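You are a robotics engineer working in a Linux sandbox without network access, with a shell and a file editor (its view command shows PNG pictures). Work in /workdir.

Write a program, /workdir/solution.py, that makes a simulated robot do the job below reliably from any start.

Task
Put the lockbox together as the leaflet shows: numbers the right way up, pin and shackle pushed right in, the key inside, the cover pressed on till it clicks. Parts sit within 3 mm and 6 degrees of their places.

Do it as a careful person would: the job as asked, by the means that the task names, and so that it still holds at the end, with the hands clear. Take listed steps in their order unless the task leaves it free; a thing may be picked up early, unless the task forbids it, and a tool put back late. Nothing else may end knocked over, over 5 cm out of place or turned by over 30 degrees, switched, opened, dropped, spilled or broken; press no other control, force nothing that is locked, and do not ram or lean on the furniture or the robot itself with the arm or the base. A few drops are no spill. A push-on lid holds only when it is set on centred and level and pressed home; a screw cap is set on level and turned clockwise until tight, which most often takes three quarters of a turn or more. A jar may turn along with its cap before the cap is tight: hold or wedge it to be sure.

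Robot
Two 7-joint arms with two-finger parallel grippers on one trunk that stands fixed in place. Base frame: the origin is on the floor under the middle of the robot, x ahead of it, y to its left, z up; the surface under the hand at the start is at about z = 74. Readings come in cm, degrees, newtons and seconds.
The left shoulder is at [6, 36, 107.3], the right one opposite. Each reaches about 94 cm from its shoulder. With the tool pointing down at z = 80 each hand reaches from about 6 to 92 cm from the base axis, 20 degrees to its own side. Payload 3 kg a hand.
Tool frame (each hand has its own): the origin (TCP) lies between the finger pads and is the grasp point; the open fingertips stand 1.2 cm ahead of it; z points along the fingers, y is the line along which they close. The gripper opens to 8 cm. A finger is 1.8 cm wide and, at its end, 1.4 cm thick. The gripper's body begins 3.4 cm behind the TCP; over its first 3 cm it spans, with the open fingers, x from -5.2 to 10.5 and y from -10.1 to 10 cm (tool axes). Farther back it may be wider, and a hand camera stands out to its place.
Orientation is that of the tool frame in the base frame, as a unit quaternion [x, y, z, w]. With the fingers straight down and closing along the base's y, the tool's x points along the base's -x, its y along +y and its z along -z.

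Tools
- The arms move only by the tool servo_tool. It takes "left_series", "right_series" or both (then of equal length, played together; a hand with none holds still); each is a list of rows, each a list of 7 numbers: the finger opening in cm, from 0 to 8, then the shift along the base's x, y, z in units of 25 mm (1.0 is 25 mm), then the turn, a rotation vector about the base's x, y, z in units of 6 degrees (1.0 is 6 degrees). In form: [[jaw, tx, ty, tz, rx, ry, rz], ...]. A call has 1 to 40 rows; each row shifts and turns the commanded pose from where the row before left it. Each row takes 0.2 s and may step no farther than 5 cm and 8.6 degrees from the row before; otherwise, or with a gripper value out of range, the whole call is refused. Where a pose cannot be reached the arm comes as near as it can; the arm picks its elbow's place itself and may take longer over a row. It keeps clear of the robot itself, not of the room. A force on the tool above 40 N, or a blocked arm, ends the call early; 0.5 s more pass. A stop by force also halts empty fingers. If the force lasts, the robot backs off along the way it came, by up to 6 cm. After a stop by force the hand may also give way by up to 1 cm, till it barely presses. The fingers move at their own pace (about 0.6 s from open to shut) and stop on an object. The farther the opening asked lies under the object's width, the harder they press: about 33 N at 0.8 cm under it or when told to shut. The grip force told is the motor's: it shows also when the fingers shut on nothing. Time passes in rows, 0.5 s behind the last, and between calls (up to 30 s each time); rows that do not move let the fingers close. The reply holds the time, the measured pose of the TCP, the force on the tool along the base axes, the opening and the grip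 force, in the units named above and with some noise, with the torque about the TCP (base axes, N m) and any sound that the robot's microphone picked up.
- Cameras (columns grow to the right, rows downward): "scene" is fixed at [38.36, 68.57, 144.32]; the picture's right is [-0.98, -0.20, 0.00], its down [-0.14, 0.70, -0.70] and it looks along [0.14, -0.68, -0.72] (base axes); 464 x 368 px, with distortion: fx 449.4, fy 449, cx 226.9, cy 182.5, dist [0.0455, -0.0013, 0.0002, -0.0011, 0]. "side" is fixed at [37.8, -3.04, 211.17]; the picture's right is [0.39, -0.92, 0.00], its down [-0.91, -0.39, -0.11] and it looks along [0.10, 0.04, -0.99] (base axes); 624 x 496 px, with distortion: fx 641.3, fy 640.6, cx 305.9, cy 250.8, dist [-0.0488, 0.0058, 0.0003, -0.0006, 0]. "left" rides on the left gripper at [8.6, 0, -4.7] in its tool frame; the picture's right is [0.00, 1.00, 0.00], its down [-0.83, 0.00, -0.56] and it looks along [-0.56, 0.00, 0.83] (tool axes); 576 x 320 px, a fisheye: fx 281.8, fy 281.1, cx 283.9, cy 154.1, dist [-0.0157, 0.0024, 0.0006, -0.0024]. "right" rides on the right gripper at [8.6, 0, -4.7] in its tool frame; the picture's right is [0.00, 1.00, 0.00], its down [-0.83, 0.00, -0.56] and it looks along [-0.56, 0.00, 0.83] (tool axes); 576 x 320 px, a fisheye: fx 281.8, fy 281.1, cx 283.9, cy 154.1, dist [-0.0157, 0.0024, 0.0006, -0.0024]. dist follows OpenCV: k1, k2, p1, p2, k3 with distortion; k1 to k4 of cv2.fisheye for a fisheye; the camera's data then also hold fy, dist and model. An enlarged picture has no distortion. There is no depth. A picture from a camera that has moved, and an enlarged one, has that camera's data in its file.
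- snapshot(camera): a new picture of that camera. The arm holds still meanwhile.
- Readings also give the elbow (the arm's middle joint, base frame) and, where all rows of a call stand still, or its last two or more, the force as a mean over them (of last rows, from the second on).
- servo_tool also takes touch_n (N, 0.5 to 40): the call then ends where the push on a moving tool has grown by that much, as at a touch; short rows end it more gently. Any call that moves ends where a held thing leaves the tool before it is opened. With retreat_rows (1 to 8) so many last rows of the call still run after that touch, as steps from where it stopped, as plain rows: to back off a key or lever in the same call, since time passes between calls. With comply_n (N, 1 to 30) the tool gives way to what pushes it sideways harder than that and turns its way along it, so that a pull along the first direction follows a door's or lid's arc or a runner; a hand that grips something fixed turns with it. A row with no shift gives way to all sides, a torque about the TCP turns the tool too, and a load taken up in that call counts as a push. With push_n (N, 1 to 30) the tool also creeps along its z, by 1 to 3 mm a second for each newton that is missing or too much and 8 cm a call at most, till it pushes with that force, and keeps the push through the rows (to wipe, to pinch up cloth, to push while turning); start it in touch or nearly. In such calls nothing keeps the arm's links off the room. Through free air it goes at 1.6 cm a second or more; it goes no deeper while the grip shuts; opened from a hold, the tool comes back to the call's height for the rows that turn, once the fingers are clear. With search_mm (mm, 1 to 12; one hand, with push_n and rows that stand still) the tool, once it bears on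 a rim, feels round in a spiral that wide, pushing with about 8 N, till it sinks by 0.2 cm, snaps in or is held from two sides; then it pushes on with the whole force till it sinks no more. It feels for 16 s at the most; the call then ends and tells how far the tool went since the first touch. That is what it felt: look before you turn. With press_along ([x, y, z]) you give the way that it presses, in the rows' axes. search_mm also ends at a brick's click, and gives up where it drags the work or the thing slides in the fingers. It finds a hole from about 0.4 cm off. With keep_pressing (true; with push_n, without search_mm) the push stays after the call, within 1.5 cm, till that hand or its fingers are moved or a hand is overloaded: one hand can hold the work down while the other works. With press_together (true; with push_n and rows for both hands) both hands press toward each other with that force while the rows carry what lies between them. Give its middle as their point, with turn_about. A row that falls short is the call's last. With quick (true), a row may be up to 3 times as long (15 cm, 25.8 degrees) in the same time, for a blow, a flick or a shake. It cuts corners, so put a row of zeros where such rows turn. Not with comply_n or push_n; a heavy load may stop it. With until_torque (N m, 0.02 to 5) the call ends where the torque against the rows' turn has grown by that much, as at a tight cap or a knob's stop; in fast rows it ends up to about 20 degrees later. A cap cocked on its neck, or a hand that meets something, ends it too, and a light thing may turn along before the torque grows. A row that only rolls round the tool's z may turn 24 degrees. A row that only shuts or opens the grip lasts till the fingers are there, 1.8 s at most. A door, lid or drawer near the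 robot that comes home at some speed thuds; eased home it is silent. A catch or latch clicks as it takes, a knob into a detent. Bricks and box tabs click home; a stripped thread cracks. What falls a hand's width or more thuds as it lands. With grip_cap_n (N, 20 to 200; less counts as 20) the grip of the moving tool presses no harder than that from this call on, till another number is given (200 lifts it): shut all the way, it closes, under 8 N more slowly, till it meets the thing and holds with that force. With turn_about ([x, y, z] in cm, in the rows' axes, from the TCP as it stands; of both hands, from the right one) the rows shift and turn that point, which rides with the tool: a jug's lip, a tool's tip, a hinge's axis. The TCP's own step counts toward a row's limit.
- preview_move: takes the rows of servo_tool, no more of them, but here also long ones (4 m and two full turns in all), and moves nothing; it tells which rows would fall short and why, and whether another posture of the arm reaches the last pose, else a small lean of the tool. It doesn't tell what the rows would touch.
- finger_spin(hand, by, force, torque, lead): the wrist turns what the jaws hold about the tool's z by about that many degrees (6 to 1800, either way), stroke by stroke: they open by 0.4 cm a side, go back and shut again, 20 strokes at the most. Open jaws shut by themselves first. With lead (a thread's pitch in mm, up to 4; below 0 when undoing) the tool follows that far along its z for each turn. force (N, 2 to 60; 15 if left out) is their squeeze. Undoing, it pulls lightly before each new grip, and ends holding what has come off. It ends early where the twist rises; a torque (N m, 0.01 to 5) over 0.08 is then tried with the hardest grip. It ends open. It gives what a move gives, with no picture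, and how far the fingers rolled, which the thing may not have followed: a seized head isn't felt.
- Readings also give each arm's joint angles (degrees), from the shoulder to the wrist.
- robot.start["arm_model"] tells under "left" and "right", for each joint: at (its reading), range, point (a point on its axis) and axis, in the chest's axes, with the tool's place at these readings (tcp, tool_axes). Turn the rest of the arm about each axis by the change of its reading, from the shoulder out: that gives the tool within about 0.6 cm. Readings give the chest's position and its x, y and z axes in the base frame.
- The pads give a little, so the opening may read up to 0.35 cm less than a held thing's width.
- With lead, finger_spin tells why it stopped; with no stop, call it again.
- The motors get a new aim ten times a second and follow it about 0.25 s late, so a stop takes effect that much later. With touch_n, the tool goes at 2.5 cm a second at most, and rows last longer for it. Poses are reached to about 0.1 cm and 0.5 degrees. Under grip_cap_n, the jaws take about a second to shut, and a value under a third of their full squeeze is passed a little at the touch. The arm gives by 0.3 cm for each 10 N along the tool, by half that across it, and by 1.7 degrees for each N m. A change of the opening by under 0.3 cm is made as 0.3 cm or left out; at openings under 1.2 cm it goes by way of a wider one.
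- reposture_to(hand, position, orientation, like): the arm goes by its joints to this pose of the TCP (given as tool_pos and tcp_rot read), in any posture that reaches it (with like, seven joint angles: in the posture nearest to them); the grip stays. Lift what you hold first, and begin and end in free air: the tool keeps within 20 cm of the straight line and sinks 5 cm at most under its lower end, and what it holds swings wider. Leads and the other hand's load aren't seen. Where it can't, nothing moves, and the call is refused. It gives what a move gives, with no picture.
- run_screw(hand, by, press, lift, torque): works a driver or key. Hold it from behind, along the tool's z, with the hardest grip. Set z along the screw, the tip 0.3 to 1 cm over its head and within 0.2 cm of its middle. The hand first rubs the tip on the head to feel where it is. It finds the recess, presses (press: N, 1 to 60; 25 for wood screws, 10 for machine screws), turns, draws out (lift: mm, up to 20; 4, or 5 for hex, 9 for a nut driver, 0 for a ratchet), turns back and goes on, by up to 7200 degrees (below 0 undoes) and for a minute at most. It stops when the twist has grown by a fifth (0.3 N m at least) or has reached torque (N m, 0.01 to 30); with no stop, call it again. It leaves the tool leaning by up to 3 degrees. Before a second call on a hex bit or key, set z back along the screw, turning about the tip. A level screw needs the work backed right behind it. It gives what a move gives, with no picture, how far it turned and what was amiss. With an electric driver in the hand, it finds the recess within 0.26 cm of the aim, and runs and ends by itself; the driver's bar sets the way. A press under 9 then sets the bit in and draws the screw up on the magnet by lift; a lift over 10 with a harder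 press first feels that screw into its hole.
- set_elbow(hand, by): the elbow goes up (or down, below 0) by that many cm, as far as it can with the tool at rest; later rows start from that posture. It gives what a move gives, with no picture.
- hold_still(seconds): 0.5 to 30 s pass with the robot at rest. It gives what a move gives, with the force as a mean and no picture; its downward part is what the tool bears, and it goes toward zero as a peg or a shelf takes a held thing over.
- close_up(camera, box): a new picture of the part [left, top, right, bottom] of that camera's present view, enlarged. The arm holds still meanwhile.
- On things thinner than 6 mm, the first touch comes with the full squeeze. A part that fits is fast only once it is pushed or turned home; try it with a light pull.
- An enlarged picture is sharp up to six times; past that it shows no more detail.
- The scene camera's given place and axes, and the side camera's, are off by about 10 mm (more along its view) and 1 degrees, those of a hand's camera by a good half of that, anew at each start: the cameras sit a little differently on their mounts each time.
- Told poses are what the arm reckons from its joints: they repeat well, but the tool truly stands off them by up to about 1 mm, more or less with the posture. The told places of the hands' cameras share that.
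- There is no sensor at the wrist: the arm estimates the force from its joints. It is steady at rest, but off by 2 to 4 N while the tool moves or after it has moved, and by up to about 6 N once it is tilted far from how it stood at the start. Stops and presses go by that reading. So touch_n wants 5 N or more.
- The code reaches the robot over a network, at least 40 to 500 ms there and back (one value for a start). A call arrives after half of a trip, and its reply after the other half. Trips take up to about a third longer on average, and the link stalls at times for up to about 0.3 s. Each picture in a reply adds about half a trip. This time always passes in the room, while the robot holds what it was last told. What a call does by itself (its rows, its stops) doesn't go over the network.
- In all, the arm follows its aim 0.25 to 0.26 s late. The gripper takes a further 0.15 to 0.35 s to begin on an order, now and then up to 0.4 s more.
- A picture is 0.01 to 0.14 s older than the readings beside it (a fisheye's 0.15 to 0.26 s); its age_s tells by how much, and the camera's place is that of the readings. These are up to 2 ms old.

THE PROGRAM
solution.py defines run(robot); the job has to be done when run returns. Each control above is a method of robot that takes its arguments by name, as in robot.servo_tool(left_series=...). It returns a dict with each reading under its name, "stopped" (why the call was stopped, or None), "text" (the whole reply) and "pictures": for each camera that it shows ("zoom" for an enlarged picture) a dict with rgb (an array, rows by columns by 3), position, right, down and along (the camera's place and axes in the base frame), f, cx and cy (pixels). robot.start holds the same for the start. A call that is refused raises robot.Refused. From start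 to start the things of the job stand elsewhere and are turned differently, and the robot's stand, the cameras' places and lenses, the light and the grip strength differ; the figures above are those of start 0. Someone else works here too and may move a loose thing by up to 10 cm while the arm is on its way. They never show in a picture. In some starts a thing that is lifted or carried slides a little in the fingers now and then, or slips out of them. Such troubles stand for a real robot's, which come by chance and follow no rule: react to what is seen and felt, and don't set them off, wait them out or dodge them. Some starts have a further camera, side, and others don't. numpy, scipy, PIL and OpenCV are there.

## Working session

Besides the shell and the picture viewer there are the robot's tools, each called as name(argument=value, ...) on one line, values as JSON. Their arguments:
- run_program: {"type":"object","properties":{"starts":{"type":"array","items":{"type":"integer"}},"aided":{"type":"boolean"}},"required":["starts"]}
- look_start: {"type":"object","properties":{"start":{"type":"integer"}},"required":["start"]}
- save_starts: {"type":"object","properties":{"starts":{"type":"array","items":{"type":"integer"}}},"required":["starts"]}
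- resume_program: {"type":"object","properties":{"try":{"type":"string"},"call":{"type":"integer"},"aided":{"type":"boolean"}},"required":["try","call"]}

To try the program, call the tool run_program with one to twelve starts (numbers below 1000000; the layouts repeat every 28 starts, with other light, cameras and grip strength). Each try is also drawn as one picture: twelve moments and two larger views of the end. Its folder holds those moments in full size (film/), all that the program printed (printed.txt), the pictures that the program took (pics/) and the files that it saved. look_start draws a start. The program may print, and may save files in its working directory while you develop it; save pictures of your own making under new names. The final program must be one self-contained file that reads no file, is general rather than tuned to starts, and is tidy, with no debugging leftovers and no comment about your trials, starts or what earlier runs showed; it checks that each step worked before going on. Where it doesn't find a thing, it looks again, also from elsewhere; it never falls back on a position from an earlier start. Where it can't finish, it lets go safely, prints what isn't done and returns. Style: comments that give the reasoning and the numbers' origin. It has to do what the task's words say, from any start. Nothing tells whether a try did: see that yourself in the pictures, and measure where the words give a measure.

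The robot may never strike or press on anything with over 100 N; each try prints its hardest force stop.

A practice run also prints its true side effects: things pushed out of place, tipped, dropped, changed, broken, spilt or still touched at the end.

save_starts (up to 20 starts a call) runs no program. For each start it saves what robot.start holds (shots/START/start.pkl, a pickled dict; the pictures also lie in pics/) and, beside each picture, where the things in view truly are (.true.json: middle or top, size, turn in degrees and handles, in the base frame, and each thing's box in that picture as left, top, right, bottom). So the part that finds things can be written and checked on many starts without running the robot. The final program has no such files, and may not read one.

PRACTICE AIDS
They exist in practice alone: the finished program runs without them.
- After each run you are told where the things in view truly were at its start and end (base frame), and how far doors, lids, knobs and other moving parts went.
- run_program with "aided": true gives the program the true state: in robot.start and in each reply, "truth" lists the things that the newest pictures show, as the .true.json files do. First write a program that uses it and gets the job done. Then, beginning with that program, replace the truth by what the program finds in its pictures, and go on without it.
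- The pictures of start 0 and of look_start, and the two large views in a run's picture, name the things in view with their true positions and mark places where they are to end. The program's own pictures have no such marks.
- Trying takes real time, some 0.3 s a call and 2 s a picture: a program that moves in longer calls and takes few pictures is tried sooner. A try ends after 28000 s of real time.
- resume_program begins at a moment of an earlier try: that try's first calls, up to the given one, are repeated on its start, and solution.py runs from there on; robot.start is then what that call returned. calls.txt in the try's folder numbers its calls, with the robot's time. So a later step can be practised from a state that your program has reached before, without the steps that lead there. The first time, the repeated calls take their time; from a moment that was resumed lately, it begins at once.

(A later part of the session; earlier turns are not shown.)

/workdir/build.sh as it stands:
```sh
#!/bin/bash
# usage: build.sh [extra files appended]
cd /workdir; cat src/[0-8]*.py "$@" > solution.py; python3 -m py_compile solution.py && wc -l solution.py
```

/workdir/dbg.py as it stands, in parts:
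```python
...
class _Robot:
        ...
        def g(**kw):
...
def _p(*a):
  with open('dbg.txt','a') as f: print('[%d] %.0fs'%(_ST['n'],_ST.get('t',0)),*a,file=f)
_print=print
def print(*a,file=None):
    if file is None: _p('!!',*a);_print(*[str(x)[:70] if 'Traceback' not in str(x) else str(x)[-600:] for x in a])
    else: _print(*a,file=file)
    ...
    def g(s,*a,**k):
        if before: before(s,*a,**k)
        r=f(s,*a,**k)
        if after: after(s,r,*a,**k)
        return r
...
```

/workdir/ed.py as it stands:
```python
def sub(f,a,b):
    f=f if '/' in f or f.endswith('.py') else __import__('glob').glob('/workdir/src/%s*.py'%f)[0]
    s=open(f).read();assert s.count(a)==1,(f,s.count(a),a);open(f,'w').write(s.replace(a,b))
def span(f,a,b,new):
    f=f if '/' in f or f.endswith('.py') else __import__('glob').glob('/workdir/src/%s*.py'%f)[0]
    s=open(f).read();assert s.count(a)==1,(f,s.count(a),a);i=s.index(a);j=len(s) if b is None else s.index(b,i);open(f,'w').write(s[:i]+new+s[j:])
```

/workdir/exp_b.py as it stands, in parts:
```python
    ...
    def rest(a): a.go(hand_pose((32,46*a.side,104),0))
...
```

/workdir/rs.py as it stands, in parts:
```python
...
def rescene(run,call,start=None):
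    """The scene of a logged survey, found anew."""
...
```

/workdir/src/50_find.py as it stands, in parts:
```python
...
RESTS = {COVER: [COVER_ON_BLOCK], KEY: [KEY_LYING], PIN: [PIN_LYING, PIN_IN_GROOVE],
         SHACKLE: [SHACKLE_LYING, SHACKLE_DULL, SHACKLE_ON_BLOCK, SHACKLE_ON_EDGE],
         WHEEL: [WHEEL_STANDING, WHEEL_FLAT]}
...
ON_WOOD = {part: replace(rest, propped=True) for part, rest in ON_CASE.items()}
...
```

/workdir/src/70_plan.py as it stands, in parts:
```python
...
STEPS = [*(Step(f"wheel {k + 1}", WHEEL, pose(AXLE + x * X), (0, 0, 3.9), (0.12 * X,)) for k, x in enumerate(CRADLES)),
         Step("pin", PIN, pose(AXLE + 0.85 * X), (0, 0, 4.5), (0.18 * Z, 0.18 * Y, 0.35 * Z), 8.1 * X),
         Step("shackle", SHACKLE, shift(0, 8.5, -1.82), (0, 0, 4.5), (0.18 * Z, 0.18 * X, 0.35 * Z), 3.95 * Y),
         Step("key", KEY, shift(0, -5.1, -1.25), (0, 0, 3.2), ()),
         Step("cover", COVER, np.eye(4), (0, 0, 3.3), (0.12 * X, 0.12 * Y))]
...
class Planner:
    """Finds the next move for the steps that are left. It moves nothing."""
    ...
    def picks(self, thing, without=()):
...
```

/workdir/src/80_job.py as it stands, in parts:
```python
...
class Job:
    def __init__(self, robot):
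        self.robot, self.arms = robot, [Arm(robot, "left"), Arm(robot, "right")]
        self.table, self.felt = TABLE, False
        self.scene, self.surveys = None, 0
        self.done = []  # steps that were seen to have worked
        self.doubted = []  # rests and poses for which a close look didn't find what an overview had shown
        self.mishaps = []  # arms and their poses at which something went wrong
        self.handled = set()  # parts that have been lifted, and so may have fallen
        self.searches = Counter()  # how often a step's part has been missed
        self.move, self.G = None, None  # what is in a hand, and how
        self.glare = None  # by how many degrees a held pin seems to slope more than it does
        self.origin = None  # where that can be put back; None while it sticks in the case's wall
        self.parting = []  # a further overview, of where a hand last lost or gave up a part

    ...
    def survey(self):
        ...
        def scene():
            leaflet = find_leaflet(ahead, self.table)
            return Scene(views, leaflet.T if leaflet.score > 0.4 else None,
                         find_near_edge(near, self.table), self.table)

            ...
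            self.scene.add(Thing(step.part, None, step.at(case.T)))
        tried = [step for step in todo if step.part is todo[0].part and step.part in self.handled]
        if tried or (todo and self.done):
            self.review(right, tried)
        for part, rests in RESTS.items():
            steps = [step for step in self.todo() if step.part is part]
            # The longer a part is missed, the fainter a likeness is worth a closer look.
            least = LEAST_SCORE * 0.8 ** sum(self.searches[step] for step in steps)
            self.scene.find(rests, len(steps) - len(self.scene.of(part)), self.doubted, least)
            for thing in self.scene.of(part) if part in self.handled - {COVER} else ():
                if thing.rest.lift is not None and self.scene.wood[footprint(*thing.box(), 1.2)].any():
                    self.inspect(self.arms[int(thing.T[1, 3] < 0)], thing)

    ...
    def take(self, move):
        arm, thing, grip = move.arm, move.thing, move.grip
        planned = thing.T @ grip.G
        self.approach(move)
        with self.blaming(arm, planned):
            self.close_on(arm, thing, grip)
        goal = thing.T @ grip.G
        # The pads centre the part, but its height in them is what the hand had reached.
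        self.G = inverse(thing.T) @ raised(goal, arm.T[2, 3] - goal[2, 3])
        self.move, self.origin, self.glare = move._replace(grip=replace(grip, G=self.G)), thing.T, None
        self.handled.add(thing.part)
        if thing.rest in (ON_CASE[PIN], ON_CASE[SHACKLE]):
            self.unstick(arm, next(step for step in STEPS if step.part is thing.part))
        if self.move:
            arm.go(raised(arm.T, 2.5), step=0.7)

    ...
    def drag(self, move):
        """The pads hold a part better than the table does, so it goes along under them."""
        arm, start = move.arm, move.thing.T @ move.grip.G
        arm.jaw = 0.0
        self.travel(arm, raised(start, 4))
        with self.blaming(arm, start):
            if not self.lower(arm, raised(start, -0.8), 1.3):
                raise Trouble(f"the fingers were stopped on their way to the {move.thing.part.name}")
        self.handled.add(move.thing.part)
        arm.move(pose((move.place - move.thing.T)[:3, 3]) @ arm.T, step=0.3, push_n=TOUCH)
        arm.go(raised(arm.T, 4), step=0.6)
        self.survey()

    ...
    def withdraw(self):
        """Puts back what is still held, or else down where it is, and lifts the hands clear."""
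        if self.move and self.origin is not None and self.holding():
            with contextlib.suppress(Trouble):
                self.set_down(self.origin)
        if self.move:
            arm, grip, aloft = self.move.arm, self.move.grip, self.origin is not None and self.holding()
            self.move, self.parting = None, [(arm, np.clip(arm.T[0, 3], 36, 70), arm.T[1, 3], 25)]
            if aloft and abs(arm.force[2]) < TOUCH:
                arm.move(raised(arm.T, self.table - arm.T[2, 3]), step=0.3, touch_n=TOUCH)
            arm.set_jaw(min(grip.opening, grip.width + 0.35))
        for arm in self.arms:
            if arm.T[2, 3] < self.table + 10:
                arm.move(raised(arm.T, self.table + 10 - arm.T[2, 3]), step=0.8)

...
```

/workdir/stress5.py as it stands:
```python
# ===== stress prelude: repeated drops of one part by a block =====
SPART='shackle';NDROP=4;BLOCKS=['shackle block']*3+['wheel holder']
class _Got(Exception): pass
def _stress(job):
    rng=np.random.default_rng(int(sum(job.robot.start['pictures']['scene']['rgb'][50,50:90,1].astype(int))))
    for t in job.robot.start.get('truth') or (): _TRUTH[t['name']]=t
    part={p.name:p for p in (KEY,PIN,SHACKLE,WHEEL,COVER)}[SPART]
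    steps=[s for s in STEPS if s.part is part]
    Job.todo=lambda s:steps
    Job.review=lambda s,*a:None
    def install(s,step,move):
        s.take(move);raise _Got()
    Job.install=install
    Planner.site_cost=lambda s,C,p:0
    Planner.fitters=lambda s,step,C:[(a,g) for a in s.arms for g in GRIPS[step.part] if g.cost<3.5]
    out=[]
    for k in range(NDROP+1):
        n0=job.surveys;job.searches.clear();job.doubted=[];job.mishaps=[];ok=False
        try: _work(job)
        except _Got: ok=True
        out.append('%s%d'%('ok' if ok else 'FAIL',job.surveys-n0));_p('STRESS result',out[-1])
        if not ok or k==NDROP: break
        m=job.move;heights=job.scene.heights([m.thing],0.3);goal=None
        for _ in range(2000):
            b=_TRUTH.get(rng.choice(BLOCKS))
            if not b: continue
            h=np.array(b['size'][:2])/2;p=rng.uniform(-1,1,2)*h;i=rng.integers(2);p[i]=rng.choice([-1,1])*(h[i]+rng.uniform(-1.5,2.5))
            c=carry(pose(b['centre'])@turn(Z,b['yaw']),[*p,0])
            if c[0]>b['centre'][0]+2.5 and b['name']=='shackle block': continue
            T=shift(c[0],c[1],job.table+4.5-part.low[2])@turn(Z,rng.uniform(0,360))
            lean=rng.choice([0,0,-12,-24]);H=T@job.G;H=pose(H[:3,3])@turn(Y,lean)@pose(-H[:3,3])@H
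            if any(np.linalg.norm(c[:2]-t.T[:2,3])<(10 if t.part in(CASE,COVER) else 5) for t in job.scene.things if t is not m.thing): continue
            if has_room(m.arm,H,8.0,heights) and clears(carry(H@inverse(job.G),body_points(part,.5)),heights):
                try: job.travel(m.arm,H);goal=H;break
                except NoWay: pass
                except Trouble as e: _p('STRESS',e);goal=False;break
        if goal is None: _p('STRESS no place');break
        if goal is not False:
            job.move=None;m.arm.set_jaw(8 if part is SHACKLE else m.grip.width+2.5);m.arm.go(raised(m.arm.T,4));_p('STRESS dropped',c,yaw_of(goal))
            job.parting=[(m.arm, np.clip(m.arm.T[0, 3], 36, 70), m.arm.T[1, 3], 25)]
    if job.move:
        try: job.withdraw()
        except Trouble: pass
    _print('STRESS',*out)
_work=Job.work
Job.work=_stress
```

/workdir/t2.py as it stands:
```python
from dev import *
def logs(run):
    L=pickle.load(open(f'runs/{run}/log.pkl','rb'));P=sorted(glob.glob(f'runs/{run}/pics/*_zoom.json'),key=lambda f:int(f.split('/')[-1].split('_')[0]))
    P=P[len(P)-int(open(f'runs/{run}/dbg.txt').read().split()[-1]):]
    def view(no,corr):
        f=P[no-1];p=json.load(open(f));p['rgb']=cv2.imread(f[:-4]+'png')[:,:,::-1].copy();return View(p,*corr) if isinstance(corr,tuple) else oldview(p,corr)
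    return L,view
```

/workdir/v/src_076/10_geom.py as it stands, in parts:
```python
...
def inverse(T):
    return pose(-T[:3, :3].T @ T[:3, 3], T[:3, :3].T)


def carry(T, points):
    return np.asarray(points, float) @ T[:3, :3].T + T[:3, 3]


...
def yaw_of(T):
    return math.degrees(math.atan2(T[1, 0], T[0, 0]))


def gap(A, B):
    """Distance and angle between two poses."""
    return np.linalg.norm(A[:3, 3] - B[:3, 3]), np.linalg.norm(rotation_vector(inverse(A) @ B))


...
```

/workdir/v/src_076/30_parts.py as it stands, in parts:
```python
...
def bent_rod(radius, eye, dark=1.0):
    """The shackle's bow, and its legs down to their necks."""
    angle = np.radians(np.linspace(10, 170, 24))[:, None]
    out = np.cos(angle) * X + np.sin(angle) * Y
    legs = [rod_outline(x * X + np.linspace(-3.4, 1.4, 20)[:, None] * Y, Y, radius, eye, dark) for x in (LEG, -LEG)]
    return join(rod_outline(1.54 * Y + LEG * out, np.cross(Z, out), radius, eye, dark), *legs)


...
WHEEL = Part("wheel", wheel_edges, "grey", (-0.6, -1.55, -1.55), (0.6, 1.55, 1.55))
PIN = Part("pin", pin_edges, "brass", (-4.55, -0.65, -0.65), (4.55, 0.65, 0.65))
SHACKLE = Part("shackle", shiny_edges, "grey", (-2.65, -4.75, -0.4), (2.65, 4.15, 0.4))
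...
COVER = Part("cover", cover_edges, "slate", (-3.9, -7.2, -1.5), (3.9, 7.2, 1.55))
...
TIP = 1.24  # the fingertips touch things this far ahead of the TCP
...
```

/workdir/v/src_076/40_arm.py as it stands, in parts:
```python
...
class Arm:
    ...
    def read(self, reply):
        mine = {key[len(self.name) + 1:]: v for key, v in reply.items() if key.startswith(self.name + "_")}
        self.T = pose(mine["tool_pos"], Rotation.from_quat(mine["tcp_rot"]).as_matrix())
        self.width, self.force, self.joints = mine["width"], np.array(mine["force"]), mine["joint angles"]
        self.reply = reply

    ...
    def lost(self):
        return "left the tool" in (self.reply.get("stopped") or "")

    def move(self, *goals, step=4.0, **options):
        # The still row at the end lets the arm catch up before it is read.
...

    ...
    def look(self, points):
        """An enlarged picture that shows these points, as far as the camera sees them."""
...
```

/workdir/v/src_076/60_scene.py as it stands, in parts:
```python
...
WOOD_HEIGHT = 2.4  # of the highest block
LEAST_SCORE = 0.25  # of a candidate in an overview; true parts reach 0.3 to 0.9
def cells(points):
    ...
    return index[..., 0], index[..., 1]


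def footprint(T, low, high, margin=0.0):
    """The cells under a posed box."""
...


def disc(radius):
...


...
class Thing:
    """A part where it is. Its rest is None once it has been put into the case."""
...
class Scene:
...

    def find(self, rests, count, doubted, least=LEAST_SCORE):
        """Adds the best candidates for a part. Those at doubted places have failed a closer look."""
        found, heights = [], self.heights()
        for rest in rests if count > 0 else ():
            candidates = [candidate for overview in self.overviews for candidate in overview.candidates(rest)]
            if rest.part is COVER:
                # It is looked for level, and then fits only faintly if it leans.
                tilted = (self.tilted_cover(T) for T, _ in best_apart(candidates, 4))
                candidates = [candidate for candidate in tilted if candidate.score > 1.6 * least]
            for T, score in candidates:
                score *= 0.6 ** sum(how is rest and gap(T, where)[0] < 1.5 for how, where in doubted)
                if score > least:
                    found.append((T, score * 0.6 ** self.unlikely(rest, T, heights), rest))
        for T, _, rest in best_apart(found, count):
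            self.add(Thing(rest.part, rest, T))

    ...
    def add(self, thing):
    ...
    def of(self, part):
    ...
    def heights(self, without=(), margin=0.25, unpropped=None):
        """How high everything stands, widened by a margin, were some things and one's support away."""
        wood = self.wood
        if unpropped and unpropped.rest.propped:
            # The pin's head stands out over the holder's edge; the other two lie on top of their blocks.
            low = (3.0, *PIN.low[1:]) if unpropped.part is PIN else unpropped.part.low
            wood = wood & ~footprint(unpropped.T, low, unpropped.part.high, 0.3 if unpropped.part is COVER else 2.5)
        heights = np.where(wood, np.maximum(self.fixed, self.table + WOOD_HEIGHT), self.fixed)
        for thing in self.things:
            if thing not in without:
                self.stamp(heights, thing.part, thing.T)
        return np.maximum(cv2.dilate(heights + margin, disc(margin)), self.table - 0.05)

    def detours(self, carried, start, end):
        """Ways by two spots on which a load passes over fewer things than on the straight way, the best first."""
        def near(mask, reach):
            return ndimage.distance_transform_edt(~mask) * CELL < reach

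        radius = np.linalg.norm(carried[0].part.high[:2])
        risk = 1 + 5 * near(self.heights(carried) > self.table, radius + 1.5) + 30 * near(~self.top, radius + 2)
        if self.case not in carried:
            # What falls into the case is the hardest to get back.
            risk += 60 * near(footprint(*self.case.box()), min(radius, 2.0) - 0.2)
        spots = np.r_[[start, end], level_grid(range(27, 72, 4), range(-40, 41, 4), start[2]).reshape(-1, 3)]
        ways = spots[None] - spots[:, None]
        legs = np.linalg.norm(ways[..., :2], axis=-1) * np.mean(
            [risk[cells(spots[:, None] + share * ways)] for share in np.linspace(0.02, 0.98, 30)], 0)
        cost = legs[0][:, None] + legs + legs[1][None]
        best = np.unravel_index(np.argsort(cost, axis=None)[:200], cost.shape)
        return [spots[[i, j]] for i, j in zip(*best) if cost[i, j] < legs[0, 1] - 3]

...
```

```bash
cd /workdir; python3 - <<'E'
from ed import *
sub('60','''    def find(self, rests, count, doubted, least=LEAST_SCORE):
        """Adds the best candidates for a part. Those at doubted places have failed a closer look."""
''','''    def find(self, rests, count, doubted, least=LEAST_SCORE, lost_at=None):
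        """Adds the best candidates for a part. Those at doubted places have failed a closer look,
        while one that has fallen from a hand is likely to lie within 8 cm of there."""
''')
sub('60','''                if score > least:
''','''                if lost_at is not None and math.dist(T[:2, 3], lost_at[:2, 3]) < 8:
                    score /= 0.6
                if score > least:
''')
span('60','''        wood = self.wood
        if unpropped''','''        for thing in self.things:
            if thing not in without:''','''        wood = np.where(self.wood, self.table + WOOD_HEIGHT, -np.inf)
        if unpropped and unpropped.rest.propped:
            # The pin's head stands out over the holder's edge; the other two lie on top of their blocks.
            low = (3.0, *PIN.low[1:]) if unpropped.part is PIN else unpropped.part.low
            support = footprint(unpropped.T, low, unpropped.part.high, 0.3 if unpropped.part is COVER else 2.5)
            wood[support & self.wood] = self.under_shackle(unpropped.T) if unpropped.part is SHACKLE else -np.inf
        heights = np.maximum(self.fixed, wood)
''')
sub('60','''    def detours(self''','''    def under_shackle(self, T):
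        """Its block ends below the rod wherever that passes over it; 0.5 cm is allowed for the fit's errors."""
        rod = carry(T, bent_rod(0, 50 * Z).points)
        over = ndimage.binary_erosion(self.wood, disc(0.5))[cells(rod)]
        return rod[over, 2].min(initial=rod[:, 2].max()) - SHACKLE.high[2] - 0.5

    def detours(self''')
sub('80','''self.doubted, least)
''','''self.doubted, least, self.lost.get(part))
''')
sub('80','''        self.searches = Counter()''','''        self.lost = {}  # where a part has left a hand, till it is taken again
        self.searches = Counter()''')
sub('80','''        self.handled.add(thing.part)
        if thing.rest in''','''        self.handled.add(thing.part)
        self.lost.pop(thing.part, None)
        if thing.rest in''')
sub('80','''        self.handled.add(move.thing.part)
''','''        self.handled.add(move.thing.part)
        self.lost[move.thing.part] = move.place
''')
sub('80','''            self.move, self.parting = None, [(arm''','''            self.lost[self.move.thing.part] = arm.T @ inverse(self.G)
            self.move, self.parting = None, [(arm''')
sub('stress5.py','''            job.move=None;m.arm''','''            job.lost[part]=m.arm.T@inverse(job.G);job.move=None;m.arm''')
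E
cat > t98.py <<'E'
from rs import *
import rs;rs.SHOW=''
for run in sys.argv[1:]:
  L,view=logs(run)
  for i,e in enumerate(L):
    if e['kind']=='fallen' and e['part']=='shackle' and e['score']>.6:
        call=[s['call'] for s in L[i:] if s['kind']=='survey'][0]
        keep=RESTS.pop(SHACKLE);sc,arms,todo,views=rescene(run,call);RESTS[SHACKLE]=keep
        th=Thing(SHACKLE,ON_WOOD[SHACKLE],e['out']);sc.add(th);P=Planner(arms,sc,STEPS[4:5],[])
        ms=sorted(P.picks(th),key=lambda m:m.cost)
        print(run[-4:],call,th.T[:3,3].round(1),np.degrees(np.arcsin(th.T[2,:2])).round(),'top %.1f'%(sc.under_shackle(th.T)-sc.table),len(ms),*['%.1f z%.1f %s'%(m.cost,(th.T@m.grip.G)[2,3]-sc.table-TIP,m.grip.G[:2,3].round(1)) for m in ms[:1]],'PICK',flush=True)
E
export OMP_NUM_THREADS=1; (timeout 570 python3 t98.py 079_start1123 079_start1125 079_start1134 2>&1| grep "PICK\|Error" > v/a.txt &  timeout 570 python3 t98.py 079_start1141 079_start1128 079_start1144 2>&1| grep "PICK\|Error" > v/b.txt; wait); cat v/a.txt v/b.txt
```

```text
1123 172 [61.2 -7.1 75.3] [ -2. -16.] top 1.4 77 0.2 z0.6 [0.  1.2] PICK
1123 660 [ 73.4 -16.2  75.4] [-10.   9.] top 1.1 29 5.3 z1.4 [-2.4  0.1] PICK
1123 1156 [ 73.4 -16.2  75.4] [-10.   9.] top 1.1 32 5.3 z1.5 [-2.4  0.1] PICK
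1123 1277 [61.4 -7.4 75.5] [10. 11.] top 1.2 131 0.2 z1.4 [0.  1.2] PICK
1123 1395 [ 76.  -11.   75.2] [25.  0.] top 1.2 26 5.4 z0.0 [-1.8  0. ] PICK
1125 213 [ 68.7 -26.1  75.2] [25. -1.] top 1.2 24 5.2 z1.7 [ 2.6 -0. ] PICK
1125 397 [ 66.8 -12.9  75.3] [24. -0.] top 1.3 15 5.3 z1.8 [ 2.6 -0. ] PICK
1125 546 [ 66.8 -12.9  75.2] [26.  1.] top 1.3 19 5.3 z1.8 [2.6 0. ] PICK
1125 731 [ 67.3 -14.2  75.3] [-22.   0.] top 1.2 35 5.2 z1.8 [-2.5  0. ] PICK
1125 846 [ 67.6 -22.9  75.9] [-0. -0.] top 1.0 127 0.2 z1.6 [0.  1.2] PICK
1134 165 [ 81.2 -22.6  74.3] [ 0. -0.] top -0.6 12 5.4 z0.0 [-2.2 -0. ] PICK
1134 260 [ 65.6 -13.1  75.7] [-12. -21.] top 1.4 90 1.1 z1.5 [ 0.  -0.5] PICK
1134 388 [ 67.9 -22.   75.1] [-23.  -1.] top 1.1 39 5.2 z1.6 [-2.6 -0. ] PICK
1134 485 [ 68.  -22.   75.1] [-22.   0.] top 1.0 39 5.3 z1.6 [-2.6  0. ] PICK
1134 580 [ 68.  -22.1  75. ] [-27.  -0.] top 1.1 39 5.2 z1.6 [-2.6 -0. ] PICK
1141 158 [ 84.2 -19.8  75.3] [-26.  -0.] top 1.4 12 6.5 z2.1 [-2.7 -0. ] PICK
1141 266 [ 72.  -28.   75.4] [26. -1.] top 1.3 27 5.2 z2.0 [ 2.6 -0. ] PICK
1141 504 [ 62.5 -23.6  75.1] [27.  1.] top 1.1 27 5.1 z1.7 [2.6 0. ] PICK
1141 605 [ 62.5 -23.6  75. ] [28.  0.] top 1.1 27 5.1 z1.7 [2.6 0. ] PICK
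1141 685 [ 62.5 -23.5  75.1] [28.  0.] top 1.1 27 5.1 z1.7 [2.6 0. ] PICK
1141 759 [ 63.2 -24.4  75.2] [-22.  -0.] top 1.1 22 6.0 z1.8 [-2.6 -0. ] PICK
1141 931 [ 61.8 -24.2  75.6] [  7. -19.] top 1.6 69 0.0 z0.8 [0.  1.2] PICK
1128 166 [ 84.8 -18.   75.5] [28. -0.] top 1.6 6 6.5 z2.3 [ 2.7 -0. ] PICK
1128 247 [ 84.8 -17.9  75.5] [28.  0.] top 1.5 6 6.5 z2.3 [2.7 0. ] PICK
1128 384 [ 79.4 -22.8  75.2] [15. -8.] top 1.4 37 3.4 z1.3 [ 0.  -2.2] PICK
1128 517 [ 83.  -24.6  75.3] [-25.   1.] top 1.2 0 PICK
1128 617 [ 83.  -24.6  75.2] [-25.   2.] top 1.2 4 7.5 z2.1 [-2.7  0. ] PICK
1128 696 [ 83.1 -24.7  75.2] [-25.  -2.] top 1.3 0 PICK
1128 771 [ 80.1 -25.4  74. ] [-3.  2.] top -0.6 32 5.4 z0.1 [2.1 0.1] PICK
1128 947 [ 62.3 -28.6  75.9] [ 1. -1.] top 1.1 115 0.1 z1.6 [0.  1.2] PICK
1144 180 [ 79.1 -18.2  76.2] [-0.  0.] top 1.3 68 0.5 z1.9 [0.  1.2] PICK
1144 465 [ 75.1 -11.1  75.2] [25. -0.] top 1.3 56 5.4 z1.8 [ 2.6 -0. ] PICK
1144 583 [ 64.3 -32.8  75.7] [  7. -22.] top 1.3 39 1.1 z0.9 [0.  1.2] PICK
1144 757 [ 77.3 -13.1  75.5] [ 11. -17.] top 1.5 26 1.4 z0.9 [0.  1.2] PICK
1144 850 [ 76.9 -14.5  75.2] [28. -1.] top 1.3 9 5.4 z1.9 [ 2.6 -0. ] PICK
1144 944 [ 77.7 -11.6  75.2] [19. -8.] top 1.3 15 5.4 z0.2 [-1.9 -0.1] PICK
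1144 1075 [ 67.6 -19.1  76. ] [-0.  0.] top 1.1 129 0.2 z1.6 [0.  1.2] PICK
```

```bash
cd /workdir; ./build.sh dbg.py stress5.py
```

```text
2419 solution.py
```

run_program(starts=[1151,1153,1162,1156], aided=true)

```text
start 1151: the program ran to its end; ended at 1596 s after 885 calls; force stops 0; side effects: none; picture: runs/080_start1151/film.png
truly, at the start (base frame, cm): lockbox case middle [78.0, 6.8, 75.9], turned -64.0 degrees; number wheel middle [72.5, 17.1, 75.5], turned 87.0 degrees; number wheel middle [70.8, -25.5, 75.5], turned 99.0 degrees; number wheel middle [53.8, -7.1, 75.5], turned -175.0 degrees; axle pin middle [47.1, -20.7, 74.5], turned 31.0 degrees; steel shackle middle [82.3, -12.4, 76.2], turned -117.0 degrees; door key middle [53.6, 1.4, 74.5], turned -147.0 degrees; lockbox cover middle [69.7, 28.2, 76.4], turned -1.0 degrees; wheel holder middle [66.0, -15.0, 74.8], turned -90.0 degrees; cover rest block middle [74.7, 32.7, 75.2], turned -67.0 degrees; shackle block middle [81.1, -11.8, 74.9], turned -117.0 degrees
truly, at the end (base frame, cm): lockbox case middle [78.0, 6.8, 75.9], turned -64.0 degrees; number wheel middle [72.5, 17.1, 75.5], turned 87.0 degrees; number wheel middle [70.8, -25.5, 75.5], turned 99.0 degrees; number wheel middle [52.2, -1.0, 75.5], turned -167.0 degrees; axle pin middle [47.1, -20.7, 74.5], turned 31.0 degrees; steel shackle middle [46.2, -2.0, 74.4], turned -159.0 degrees; door key middle [53.5, 1.6, 74.5], turned -153.0 degrees; lockbox cover middle [69.7, 28.2, 76.4], turned -1.0 degrees; wheel holder middle [66.0, -15.0, 74.8], turned -90.0 degrees; shackle block middle [81.1, -11.9, 74.9], turned -117.0 degrees
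the shackle isn't where it was seen; looking again
the right hand has lost what it held; looking again
the right hand has lost what it held; looking again
STRESS ok1 ok1 ok1 ok2 ok3
not done: shackle

start 1153: the program ran to its end; ended at 959 s after 646 calls; force stops 0; side effects: none; picture: runs/080_start1153/film.png
truly, at the start (base frame, cm): lockbox case middle [63.2, 16.8, 75.9], turned 180.0 degrees; number wheel middle [61.5, -28.3, 75.5], turned -144.0 degrees; number wheel middle [78.0, -9.3, 75.5], turned 82.0 degrees; number wheel middle [62.1, 5.2, 75.5], turned 179.0 degrees; axle pin middle [52.2, -30.5, 74.5], turned -78.0 degrees; steel shackle middle [88.1, -23.4, 76.2], turned -75.0 degrees; door key middle [76.3, 11.7, 74.5], turned 48.0 degrees; lockbox cover middle [76.6, 26.3, 76.5], turned -86.0 degrees; wheel holder middle [71.0, -20.0, 74.8], turned -90.0 degrees; cover rest block middle [76.6, 26.3, 75.2], turned -86.0 degrees; shackle block middle [86.8, -23.8, 74.9], turned -75.0 degrees
truly, at the end (base frame, cm): lockbox case middle [63.2, 16.8, 75.9], turned 180.0 degrees; number wheel middle [61.5, -28.3, 75.5], turned -144.0 degrees; number wheel middle [78.0, -9.3, 75.5], turned 82.0 degrees; number wheel middle [62.1, 5.2, 75.5], turned 179.0 degrees; axle pin middle [52.2, -30.5, 74.5], turned -78.0 degrees; steel shackle middle [48.0, -2.0, 74.4], turned 126.0 degrees; door key middle [76.3, 11.7, 74.5], turned 48.0 degrees; lockbox cover middle [76.6, 26.3, 76.5], turned -86.0 degrees; wheel holder middle [71.0, -20.0, 74.8], turned -90.0 degrees; cover rest block middle [76.6, 26.3, 75.2], turned -86.0 degrees
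the shackle isn't where it was seen; looking again
STRESS ok1 ok2 ok1 ok1 ok1
not done: shackle

start 1162: the program ran to its end; ended at 877 s after 599 calls; force stops 0; side effects: none; picture: runs/080_start1162/film.png
truly, at the start (base frame, cm): lockbox case middle [71.4, 4.9, 75.9], turned -110.0 degrees; number wheel middle [85.4, 8.1, 75.5], turned 78.0 degrees; number wheel middle [55.1, 7.1, 75.5], turned -100.0 degrees; number wheel middle [78.4, -27.1, 75.5], turned 180.0 degrees; axle pin middle [57.5, -19.7, 74.5], turned -125.0 degrees; steel shackle middle [84.7, -13.0, 76.2], turned -97.0 degrees; door key middle [67.3, 19.8, 74.5], turned -35.0 degrees; lockbox cover middle [81.0, 26.0, 76.4], turned -125.0 degrees; wheel holder middle [71.0, -15.0, 74.8], turned -90.0 degrees; shackle block middle [83.4, -12.9, 74.9], turned -97.0 degrees; cover rest block middle [84.0, 20.0, 75.2], turned -108.0 degrees
truly, at the end (base frame, cm): lockbox case middle [71.4, 4.9, 75.9], turned -110.0 degrees; number wheel middle [85.4, 8.1, 75.5], turned 78.0 degrees; number wheel middle [55.1, 7.1, 75.5], turned -100.0 degrees; number wheel middle [78.4, -27.1, 75.5], turned 180.0 degrees; axle pin middle [57.5, -19.7, 74.5], turned -125.0 degrees; steel shackle middle [48.2, -6.0, 74.4], turned 126.0 degrees; door key middle [67.3, 19.8, 74.5], turned -35.0 degrees; lockbox cover middle [81.0, 26.0, 76.4], turned -125.0 degrees; wheel holder middle [71.0, -15.0, 74.8], turned -90.0 degrees; shackle block middle [83.4, -12.9, 74.9], turned -97.0 degrees
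STRESS ok1 ok1 ok1 ok1 ok1
not done: shackle

start 1156: the program ran to its end; ended at 927 s after 611 calls; force stops 0; side effects: none; picture: runs/080_start1156/film.png
truly, at the start (base frame, cm): lockbox case middle [75.0, -3.7, 75.9], turned 161.0 degrees; number wheel middle [65.0, 7.7, 75.5], turned 150.0 degrees; number wheel middle [82.3, -31.7, 75.5], turned -41.0 degrees; number wheel middle [62.8, -9.9, 75.5], turned -122.0 degrees; axle pin middle [68.0, -37.6, 74.5], turned 156.0 degrees; steel shackle middle [87.4, -21.3, 76.2], turned -86.0 degrees; door key middle [72.6, 9.4, 74.5], turned -21.0 degrees; lockbox cover middle [69.4, 26.1, 76.5], turned 123.0 degrees; wheel holder middle [66.0, -25.0, 74.8], turned -90.0 degrees; cover rest block middle [66.6, 22.6, 75.2], turned -97.0 degrees; leaflet middle [95.6, 6.4, 87.3], turned -84.0 degrees; shackle block middle [86.1, -21.4, 74.9], turned -86.0 degrees
truly, at the end (base frame, cm): lockbox case middle [75.0, -3.7, 75.9], turned 161.0 degrees; number wheel middle [65.0, 7.7, 75.5], turned 150.0 degrees; number wheel middle [82.3, -31.7, 75.5], turned -41.0 degrees; number wheel middle [62.8, -9.9, 75.5], turned -122.0 degrees; axle pin middle [69.6, -35.3, 74.5], turned 140.0 degrees; steel shackle middle [48.3, -9.6, 74.4], turned 97.0 degrees; door key middle [72.6, 9.4, 74.5], turned -21.0 degrees; lockbox cover middle [69.4, 26.1, 76.5], turned 123.0 degrees; wheel holder middle [66.0, -25.0, 74.8], turned -90.0 degrees; cover rest block middle [66.6, 22.6, 75.2], turned -97.0 degrees; shackle block middle [86.1, -21.4, 74.9], turned -86.0 degrees
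STRESS ok1 ok1 ok1 ok1 ok1
not done: shackle
```

```bash
cd /workdir; python3 - <<'E'
s=open('stress5.py').read()
s=s.replace("SPART='shackle';NDROP=4;BLOCKS=['shackle block']*3+['wheel holder']","SPARTS=['pin','wheel','key','cover'];NDROP=2")
s=s.replace("def _stress(job):\n","def _stress(job):\n    for name in SPARTS: _one(job,name)\ndef _one(job,SPART):\n    BLOCKS={'pin':['shackle block','wheel holder'],'wheel':['shackle block','wheel holder','cover rest block']}.get(SPART,['cover rest block'])\n")
s=s.replace("1].astype(int))))","1].astype(int)))+len(SPART))")
s=s.replace("    _print('STRESS',*out)","    _print('STRESS',SPART,*out)")
s=s.replace("    out=[]\n","    out=[];_ST['at']=None\n")
s=s.replace("_p('STRESS dropped',c,yaw_of(goal))","_p('STRESS dropped',c,yaw_of(goal));_ST['at']=c")
s=s.replace("_work=Job.work\n","""_work=Job.work
_nm=Planner.next_move
def _next(s):
    ws=s.scene.of(WHEEL)
    if s.steps[0].part is not WHEEL or _ST['at'] is None: return _nm(s)
    new=[w for w in ws if all(gap(w.T,T)[0]>2 for T in _ST['wheels'])];of=s.scene.of
    s.scene.of=lambda p:new if p is WHEEL else of(p)
    try: return _nm(s)
    finally: del s.scene.of
Planner.next_move=_next
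""")
s=s.replace("        m=job.move;","        _ST['wheels']=[w.T for w in job.scene.of(WHEEL) if w is not job.move.thing]\n        m=job.move;")
s=s.replace("if g.cost<3.5]","if g.cost<(3.5 if step.part is PIN else 1.5)]")
open('stress6.py','w').write(s)
E
./build.sh dbg.py stress6.py
```

```text
2432 solution.py
```

run_program(starts=[1179,1190,1197,1200], aided=true)

```text
start 1179: the program ran to its end; ended at 2227 s after 1689 calls; force stops 0; side effects: none; picture: runs/081_start1179/film.png
truly, at the start (base frame, cm): lockbox case middle [78.0, 6.8, 75.9], turned -64.0 degrees; number wheel middle [72.5, 17.1, 75.5], turned 87.0 degrees; number wheel middle [70.8, -25.5, 75.5], turned 99.0 degrees; number wheel middle [53.8, -7.1, 75.5], turned -175.0 degrees; axle pin middle [47.1, -20.7, 74.5], turned 31.0 degrees; steel shackle middle [82.3, -12.4, 76.2], turned -117.0 degrees; door key middle [53.6, 1.4, 74.5], turned -147.0 degrees; lockbox cover middle [69.7, 28.2, 76.4], turned -1.0 degrees; cover rest block middle [74.7, 32.7, 75.2], turned -67.0 degrees; wheel holder middle [66.0, -15.0, 74.8], turned -90.0 degrees; shackle block middle [81.1, -11.8, 74.9], turned -117.0 degrees
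truly, at the end (base frame, cm): lockbox case middle [46.0, 6.0, 75.9], turned -124.0 degrees; number wheel middle [72.5, 17.1, 75.5], turned 87.0 degrees; number wheel middle [70.8, -25.5, 75.5], turned 99.0 degrees; number wheel middle [66.3, -4.5, 75.5], turned -180.0 degrees; axle pin middle [68.7, -7.1, 74.5], turned -177.0 degrees; steel shackle middle [82.3, -12.4, 76.2], turned -117.0 degrees; door key middle [87.0, 32.0, 74.5], turned 53.0 degrees; lockbox cover middle [48.3, 22.1, 75.2], turned 100.0 degrees; cover rest block middle [74.7, 32.7, 75.2], turned -68.0 degrees; wheel holder middle [66.0, -15.0, 74.8], turned -90.0 degrees
STRESS pin ok1 ok1 ok1
STRESS wheel ok1 ok1 ok2
there is no way to get at the key; looking again
there is no way to get at the key; looking again
there is no way to get at the key; looking again
there is no way to get at the key; looking again
there is no way to get at the key; looking again
the key is nowhere that a hand could take it
STRESS key ok1 ok3 FAIL7
STRESS cover ok1 ok1 ok1
not done: cover

start 1190: the program ran to its end; ended at 6095 s after 4731 calls; force stops 0; side effects: none; picture: runs/081_start1190/film.png
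truly, at the start (base frame, cm): lockbox case middle [71.4, 4.9, 75.9], turned -110.0 degrees; number wheel middle [85.4, 8.1, 75.5], turned 78.0 degrees; number wheel middle [55.1, 7.1, 75.5], turned -100.0 degrees; number wheel middle [78.4, -27.1, 75.5], turned 180.0 degrees; axle pin middle [57.5, -19.7, 74.5], turned -125.0 degrees; steel shackle middle [84.7, -13.0, 76.2], turned -97.0 degrees; door key middle [67.3, 19.8, 74.5], turned -35.0 degrees; lockbox cover middle [81.0, 26.0, 76.4], turned -125.0 degrees; wheel holder middle [71.0, -15.0, 74.8], turned -90.0 degrees; cover rest block middle [84.0, 20.0, 75.2], turned -108.0 degrees; shackle block middle [83.4, -12.9, 74.9], turned -97.0 degrees
truly, at the end (base frame, cm): lockbox case middle [54.1, 11.9, 75.9], turned 55.0 degrees; number wheel middle [85.4, 8.1, 75.5], turned 78.0 degrees; number wheel middle [89.9, 19.9, 75.3], turned 79.0 degrees; number wheel middle [78.1, -26.8, 75.5], turned -179.0 degrees; axle pin middle [68.7, -26.2, 74.5], turned 1.0 degrees; steel shackle middle [84.7, -13.0, 76.2], turned -97.0 degrees; door key middle [75.8, 25.8, 74.5], turned -169.0 degrees; lockbox cover middle [78.0, 23.6, 76.4], turned 66.0 degrees; cover rest block middle [84.0, 20.0, 75.2], turned -108.0 degrees; leaflet middle [107.0, 12.1, 87.3], turned -80.0 degrees; shackle block middle [83.4, -12.9, 74.9], turned -97.0 degrees; wheel holder middle [71.0, -15.0, 74.8], turned -90.0 degrees
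ok1 ok2 ok4
the fingers were stopped on their way to the wheel; looking again
the fingers were stopped on their way to the wheel; looking again
the fingers were stopped on their way to the wheel; looking again
the fingers were stopped on their way to the wheel; looking again
the fingers were stopped on their way to the wheel; looking again
the fingers were stopped on their way to the wheel; looking again
the fingers were stopped on their way to the wheel; looking again
the fingers were stopped on their way to the wheel; looking again
the fingers were stopped on their way to the wheel; looking again
the fingers were stopped on their way to the wheel; looking again
the fingers were stopped on their way to the wheel; looking again
the fingers were stopped on their way to the wheel; looking again
the fingers were stopped on their way to the wheel; looking again
the fingers were stopped on their way to the wheel; looking again
there is no way to get at the wheel 1; looking again
the fingers were stopped on their way to the wheel; looking again
the wheel isn't where it was seen; looking again
the fingers were stopped on their way to the wheel; looking again
there is no way to get at the wheel 1; looking again
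the fingers were stopped on their way to the wheel; looking again
the fingers were stopped on their way to the wheel; looking again
the wheel isn't where it was seen; looking again
the wheel isn't where it was seen; looking again
the fingers were stopped on their way to the wheel; looking again
the wheel isn't where it was seen; looking again
the fingers were stopped on their way to the wheel; looking again
the fingers were stopped on their way to the wheel; looking again
the fingers were stopped on their way to the wheel; looking again
the fingers were stopped on their way to the wheel; looking again
the fingers were stopped on their way to the wheel; looking again
STRESS wheel ok1 FAIL30
the key isn't where it was seen; looking again
the key isn't where it was seen; looking again
the key isn't where it was seen; looking again
the key isn't where it was seen; looking again
the key isn't where it was seen; looking again
the key isn't where it was seen; looking again
the key isn't where it was seen; looking again
the key isn't where it was seen; looking again
the key isn't where it was seen; looking again
the key isn't where it was seen; looking again
the key is nowhere that a hand could take it
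STRESS key ok1 FAIL17
STRESS cover ok1 ok1 ok1
not done: cover

start 1197: the program ran to its end; ended at 4243 s after 2688 calls; force stops 0; side effects: none; picture: runs/081_start1197/film.png
truly, at the start (base frame, cm): lockbox case middle [60.6, -7.0, 75.9], turned 103.0 degrees; number wheel middle [76.3, 7.0, 75.5], turned -135.0 degrees; number wheel middle [74.0, -3.6, 75.5], turned -120.0 degrees; number wheel middle [50.2, -21.9, 75.5], turned 152.0 degrees; axle pin middle [64.4, -32.8, 75.5], turned -86.0 degrees; steel shackle middle [83.4, -14.7, 76.2], turned -57.0 degrees; door key middle [66.4, 5.1, 74.5], turned -31.0 degrees; lockbox cover middle [75.5, 29.2, 75.2], turned 85.0 degrees; wheel holder middle [66.9, -28.5, 74.8], turned -86.0 degrees; cover rest block middle [72.0, 19.0, 75.2], turned -90.0 degrees; shackle block middle [82.3, -15.5, 74.9], turned -57.0 degrees
truly, at the end (base frame, cm): lockbox case middle [44.1, -1.8, 75.9], turned -32.0 degrees; number wheel middle [76.3, 7.0, 75.5], turned -135.0 degrees; number wheel middle [74.0, -3.6, 75.5], turned -120.0 degrees; number wheel middle [47.5, -10.5, 75.5], turned 162.0 degrees; axle pin middle [67.3, -44.5, 74.5], turned 105.0 degrees; steel shackle middle [83.4, -14.7, 76.2], turned -57.0 degrees; door key middle [63.2, 23.3, 76.8], turned -58.0 degrees; lockbox cover middle [70.5, 12.4, 76.1], turned -17.0 degrees; cover rest block middle [72.0, 19.0, 75.2], turned -90.0 degrees; shackle block middle [82.3, -15.5, 74.9], turned -57.0 degrees; leaflet middle [103.1, 2.2, 87.3], turned -98.0 degrees; wheel holder middle [66.9, -28.5, 74.8], turned -86.0 degrees
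STRESS pin ok1 ok1 ok1
the wheel is out of the left hand's reach; looking again
STRESS wheel ok1 ok2 ok2
the key isn't where it was seen; looking again
the key isn't where it was seen; looking again
the key isn't where it was seen; looking again
the key isn't where it was seen; looking again
the key isn't where it was seen; looking again
the key isn't where it was seen; looking again
the key isn't where it was seen; looking again
the key isn't where it was seen; looking again
the key isn't where it was seen; looking again
the key isn't where it was seen; looking again
the key isn't where it was seen; looking again
the key isn't where it was seen; looking again
the key isn't where it was seen; looking again
the key isn't where it was seen; looking again
the key isn't where it was seen; looking again
the key is nowhere that a hand could take it
STRESS key ok1 ok2 FAIL22
STRESS cover ok1 ok1 ok1
not done: cover

start 1200: the program ran to its end; ended at 6244 s after 5173 calls; force stops 0; side effects: none; picture: runs/081_start1200/film.png
truly, at the start (base frame, cm): lockbox case middle [54.8, 1.9, 75.9], turned 129.0 degrees; number wheel middle [74.5, 8.5, 75.5], turned -174.0 degrees; number wheel middle [47.7, -25.3, 75.5], turned -91.0 degrees; number wheel middle [78.9, -27.2, 75.5], turned 169.0 degrees; axle pin middle [72.2, -39.9, 74.5], turned 166.0 degrees; steel shackle middle [79.3, -18.1, 76.2], turned -116.0 degrees; door key middle [77.0, -3.0, 74.5], turned -48.0 degrees; lockbox cover middle [80.1, 20.2, 76.2], turned -160.0 degrees; wheel holder middle [66.0, -25.0, 74.8], turned -90.0 degrees; shackle block middle [78.1, -17.5, 74.9], turned -116.0 degrees; cover rest block middle [75.6, 15.2, 75.2], turned -78.0 degrees
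truly, at the end (base frame, cm): lockbox case middle [54.0, -3.9, 75.9], turned -156.0 degrees; number wheel middle [74.6, 8.4, 75.5], turned -171.0 degrees; number wheel middle [91.1, -11.4, 75.5], turned 83.0 degrees; number wheel middle [78.9, -27.2, 75.5], turned 169.0 degrees; axle pin middle [45.9, -5.9, 74.5], turned 130.0 degrees; steel shackle middle [79.3, -18.1, 76.2], turned -116.0 degrees; door key middle [73.8, 7.1, 76.8], turned 17.0 degrees; lockbox cover middle [81.2, 12.1, 76.7], turned -117.0 degrees; cover rest block middle [75.6, 15.2, 75.2], turned -77.0 degrees; leaflet middle [102.9, 1.5, 87.3], turned -93.0 degrees; shackle block middle [78.1, -17.5, 74.9], turned -116.0 degrees; wheel holder middle [66.0, -25.0, 74.8], turned -90.0 degrees

the wheel isn't where it was seen; looking again
the wheel isn't where it was seen; looking again
the wheel isn't where it was seen; looking again
the wheel isn't where it was seen; looking again
the wheel isn't where it was seen; looking again
the wheel isn't where it was seen; looking again
the wheel isn't where it was seen; looking again
the wheel isn't where it was seen; looking again
the wheel isn't where it was seen; looking again
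the wheel isn't where it was seen; looking again
the wheel isn't where it was seen; looking again
the wheel isn't where it was seen; looking again
the wheel isn't where it was seen; looking again
the wheel isn't where it was seen; looking again
the wheel isn't where it was seen; looking again
the wheel isn't where it was seen; looking again
the wheel isn't where it was seen; looking again
the wheel isn't where it was seen; looking again
the wheel isn't where it was seen; looking again
the wheel isn't where it was seen; looking again
the wheel isn't where it was seen; looking again
the wheel isn't where it was seen; looking again
the wheel isn't where it was seen; looking again
the wheel isn't where it was seen; looking again
the wheel isn't where it was seen; looking again
the wheel isn't where it was seen; looking again
there is no way to get at the wheel 1; looking again
the wheel isn't where it was seen; looking again
STRESS wheel ok1 FAIL32
the key isn't where it was seen; looking again
the key isn't where it was seen; looking again
the key isn't where it was seen; looking again
the key isn't where it was seen; looking again
the key isn't where it was seen; looking again
the key isn't where it was seen; looking again
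the key isn't where it was seen; looking again
the key isn't where it was seen; looking again
the key isn't where it was seen; looking again
the key isn't where it was seen; looking again
the key isn't where it was seen; looking again
the key isn't where it was seen; looking again
the key isn't where it was seen; looking again
the key isn't where it was seen; looking again
the key isn't where it was seen; looking again
the key isn't where it was seen; looking again
the key isn't where it was seen; looking again
the key isn't where it was seen; looking again
the key isn't where it was seen; looking again
the key isn't where it was seen; looking again
the key isn't where it was seen; looking again
the key is nowhere that a hand could take it
STRESS key ok1 ok2 FAIL27
STRESS cover ok1 ok1 ok1
not done: cover
```

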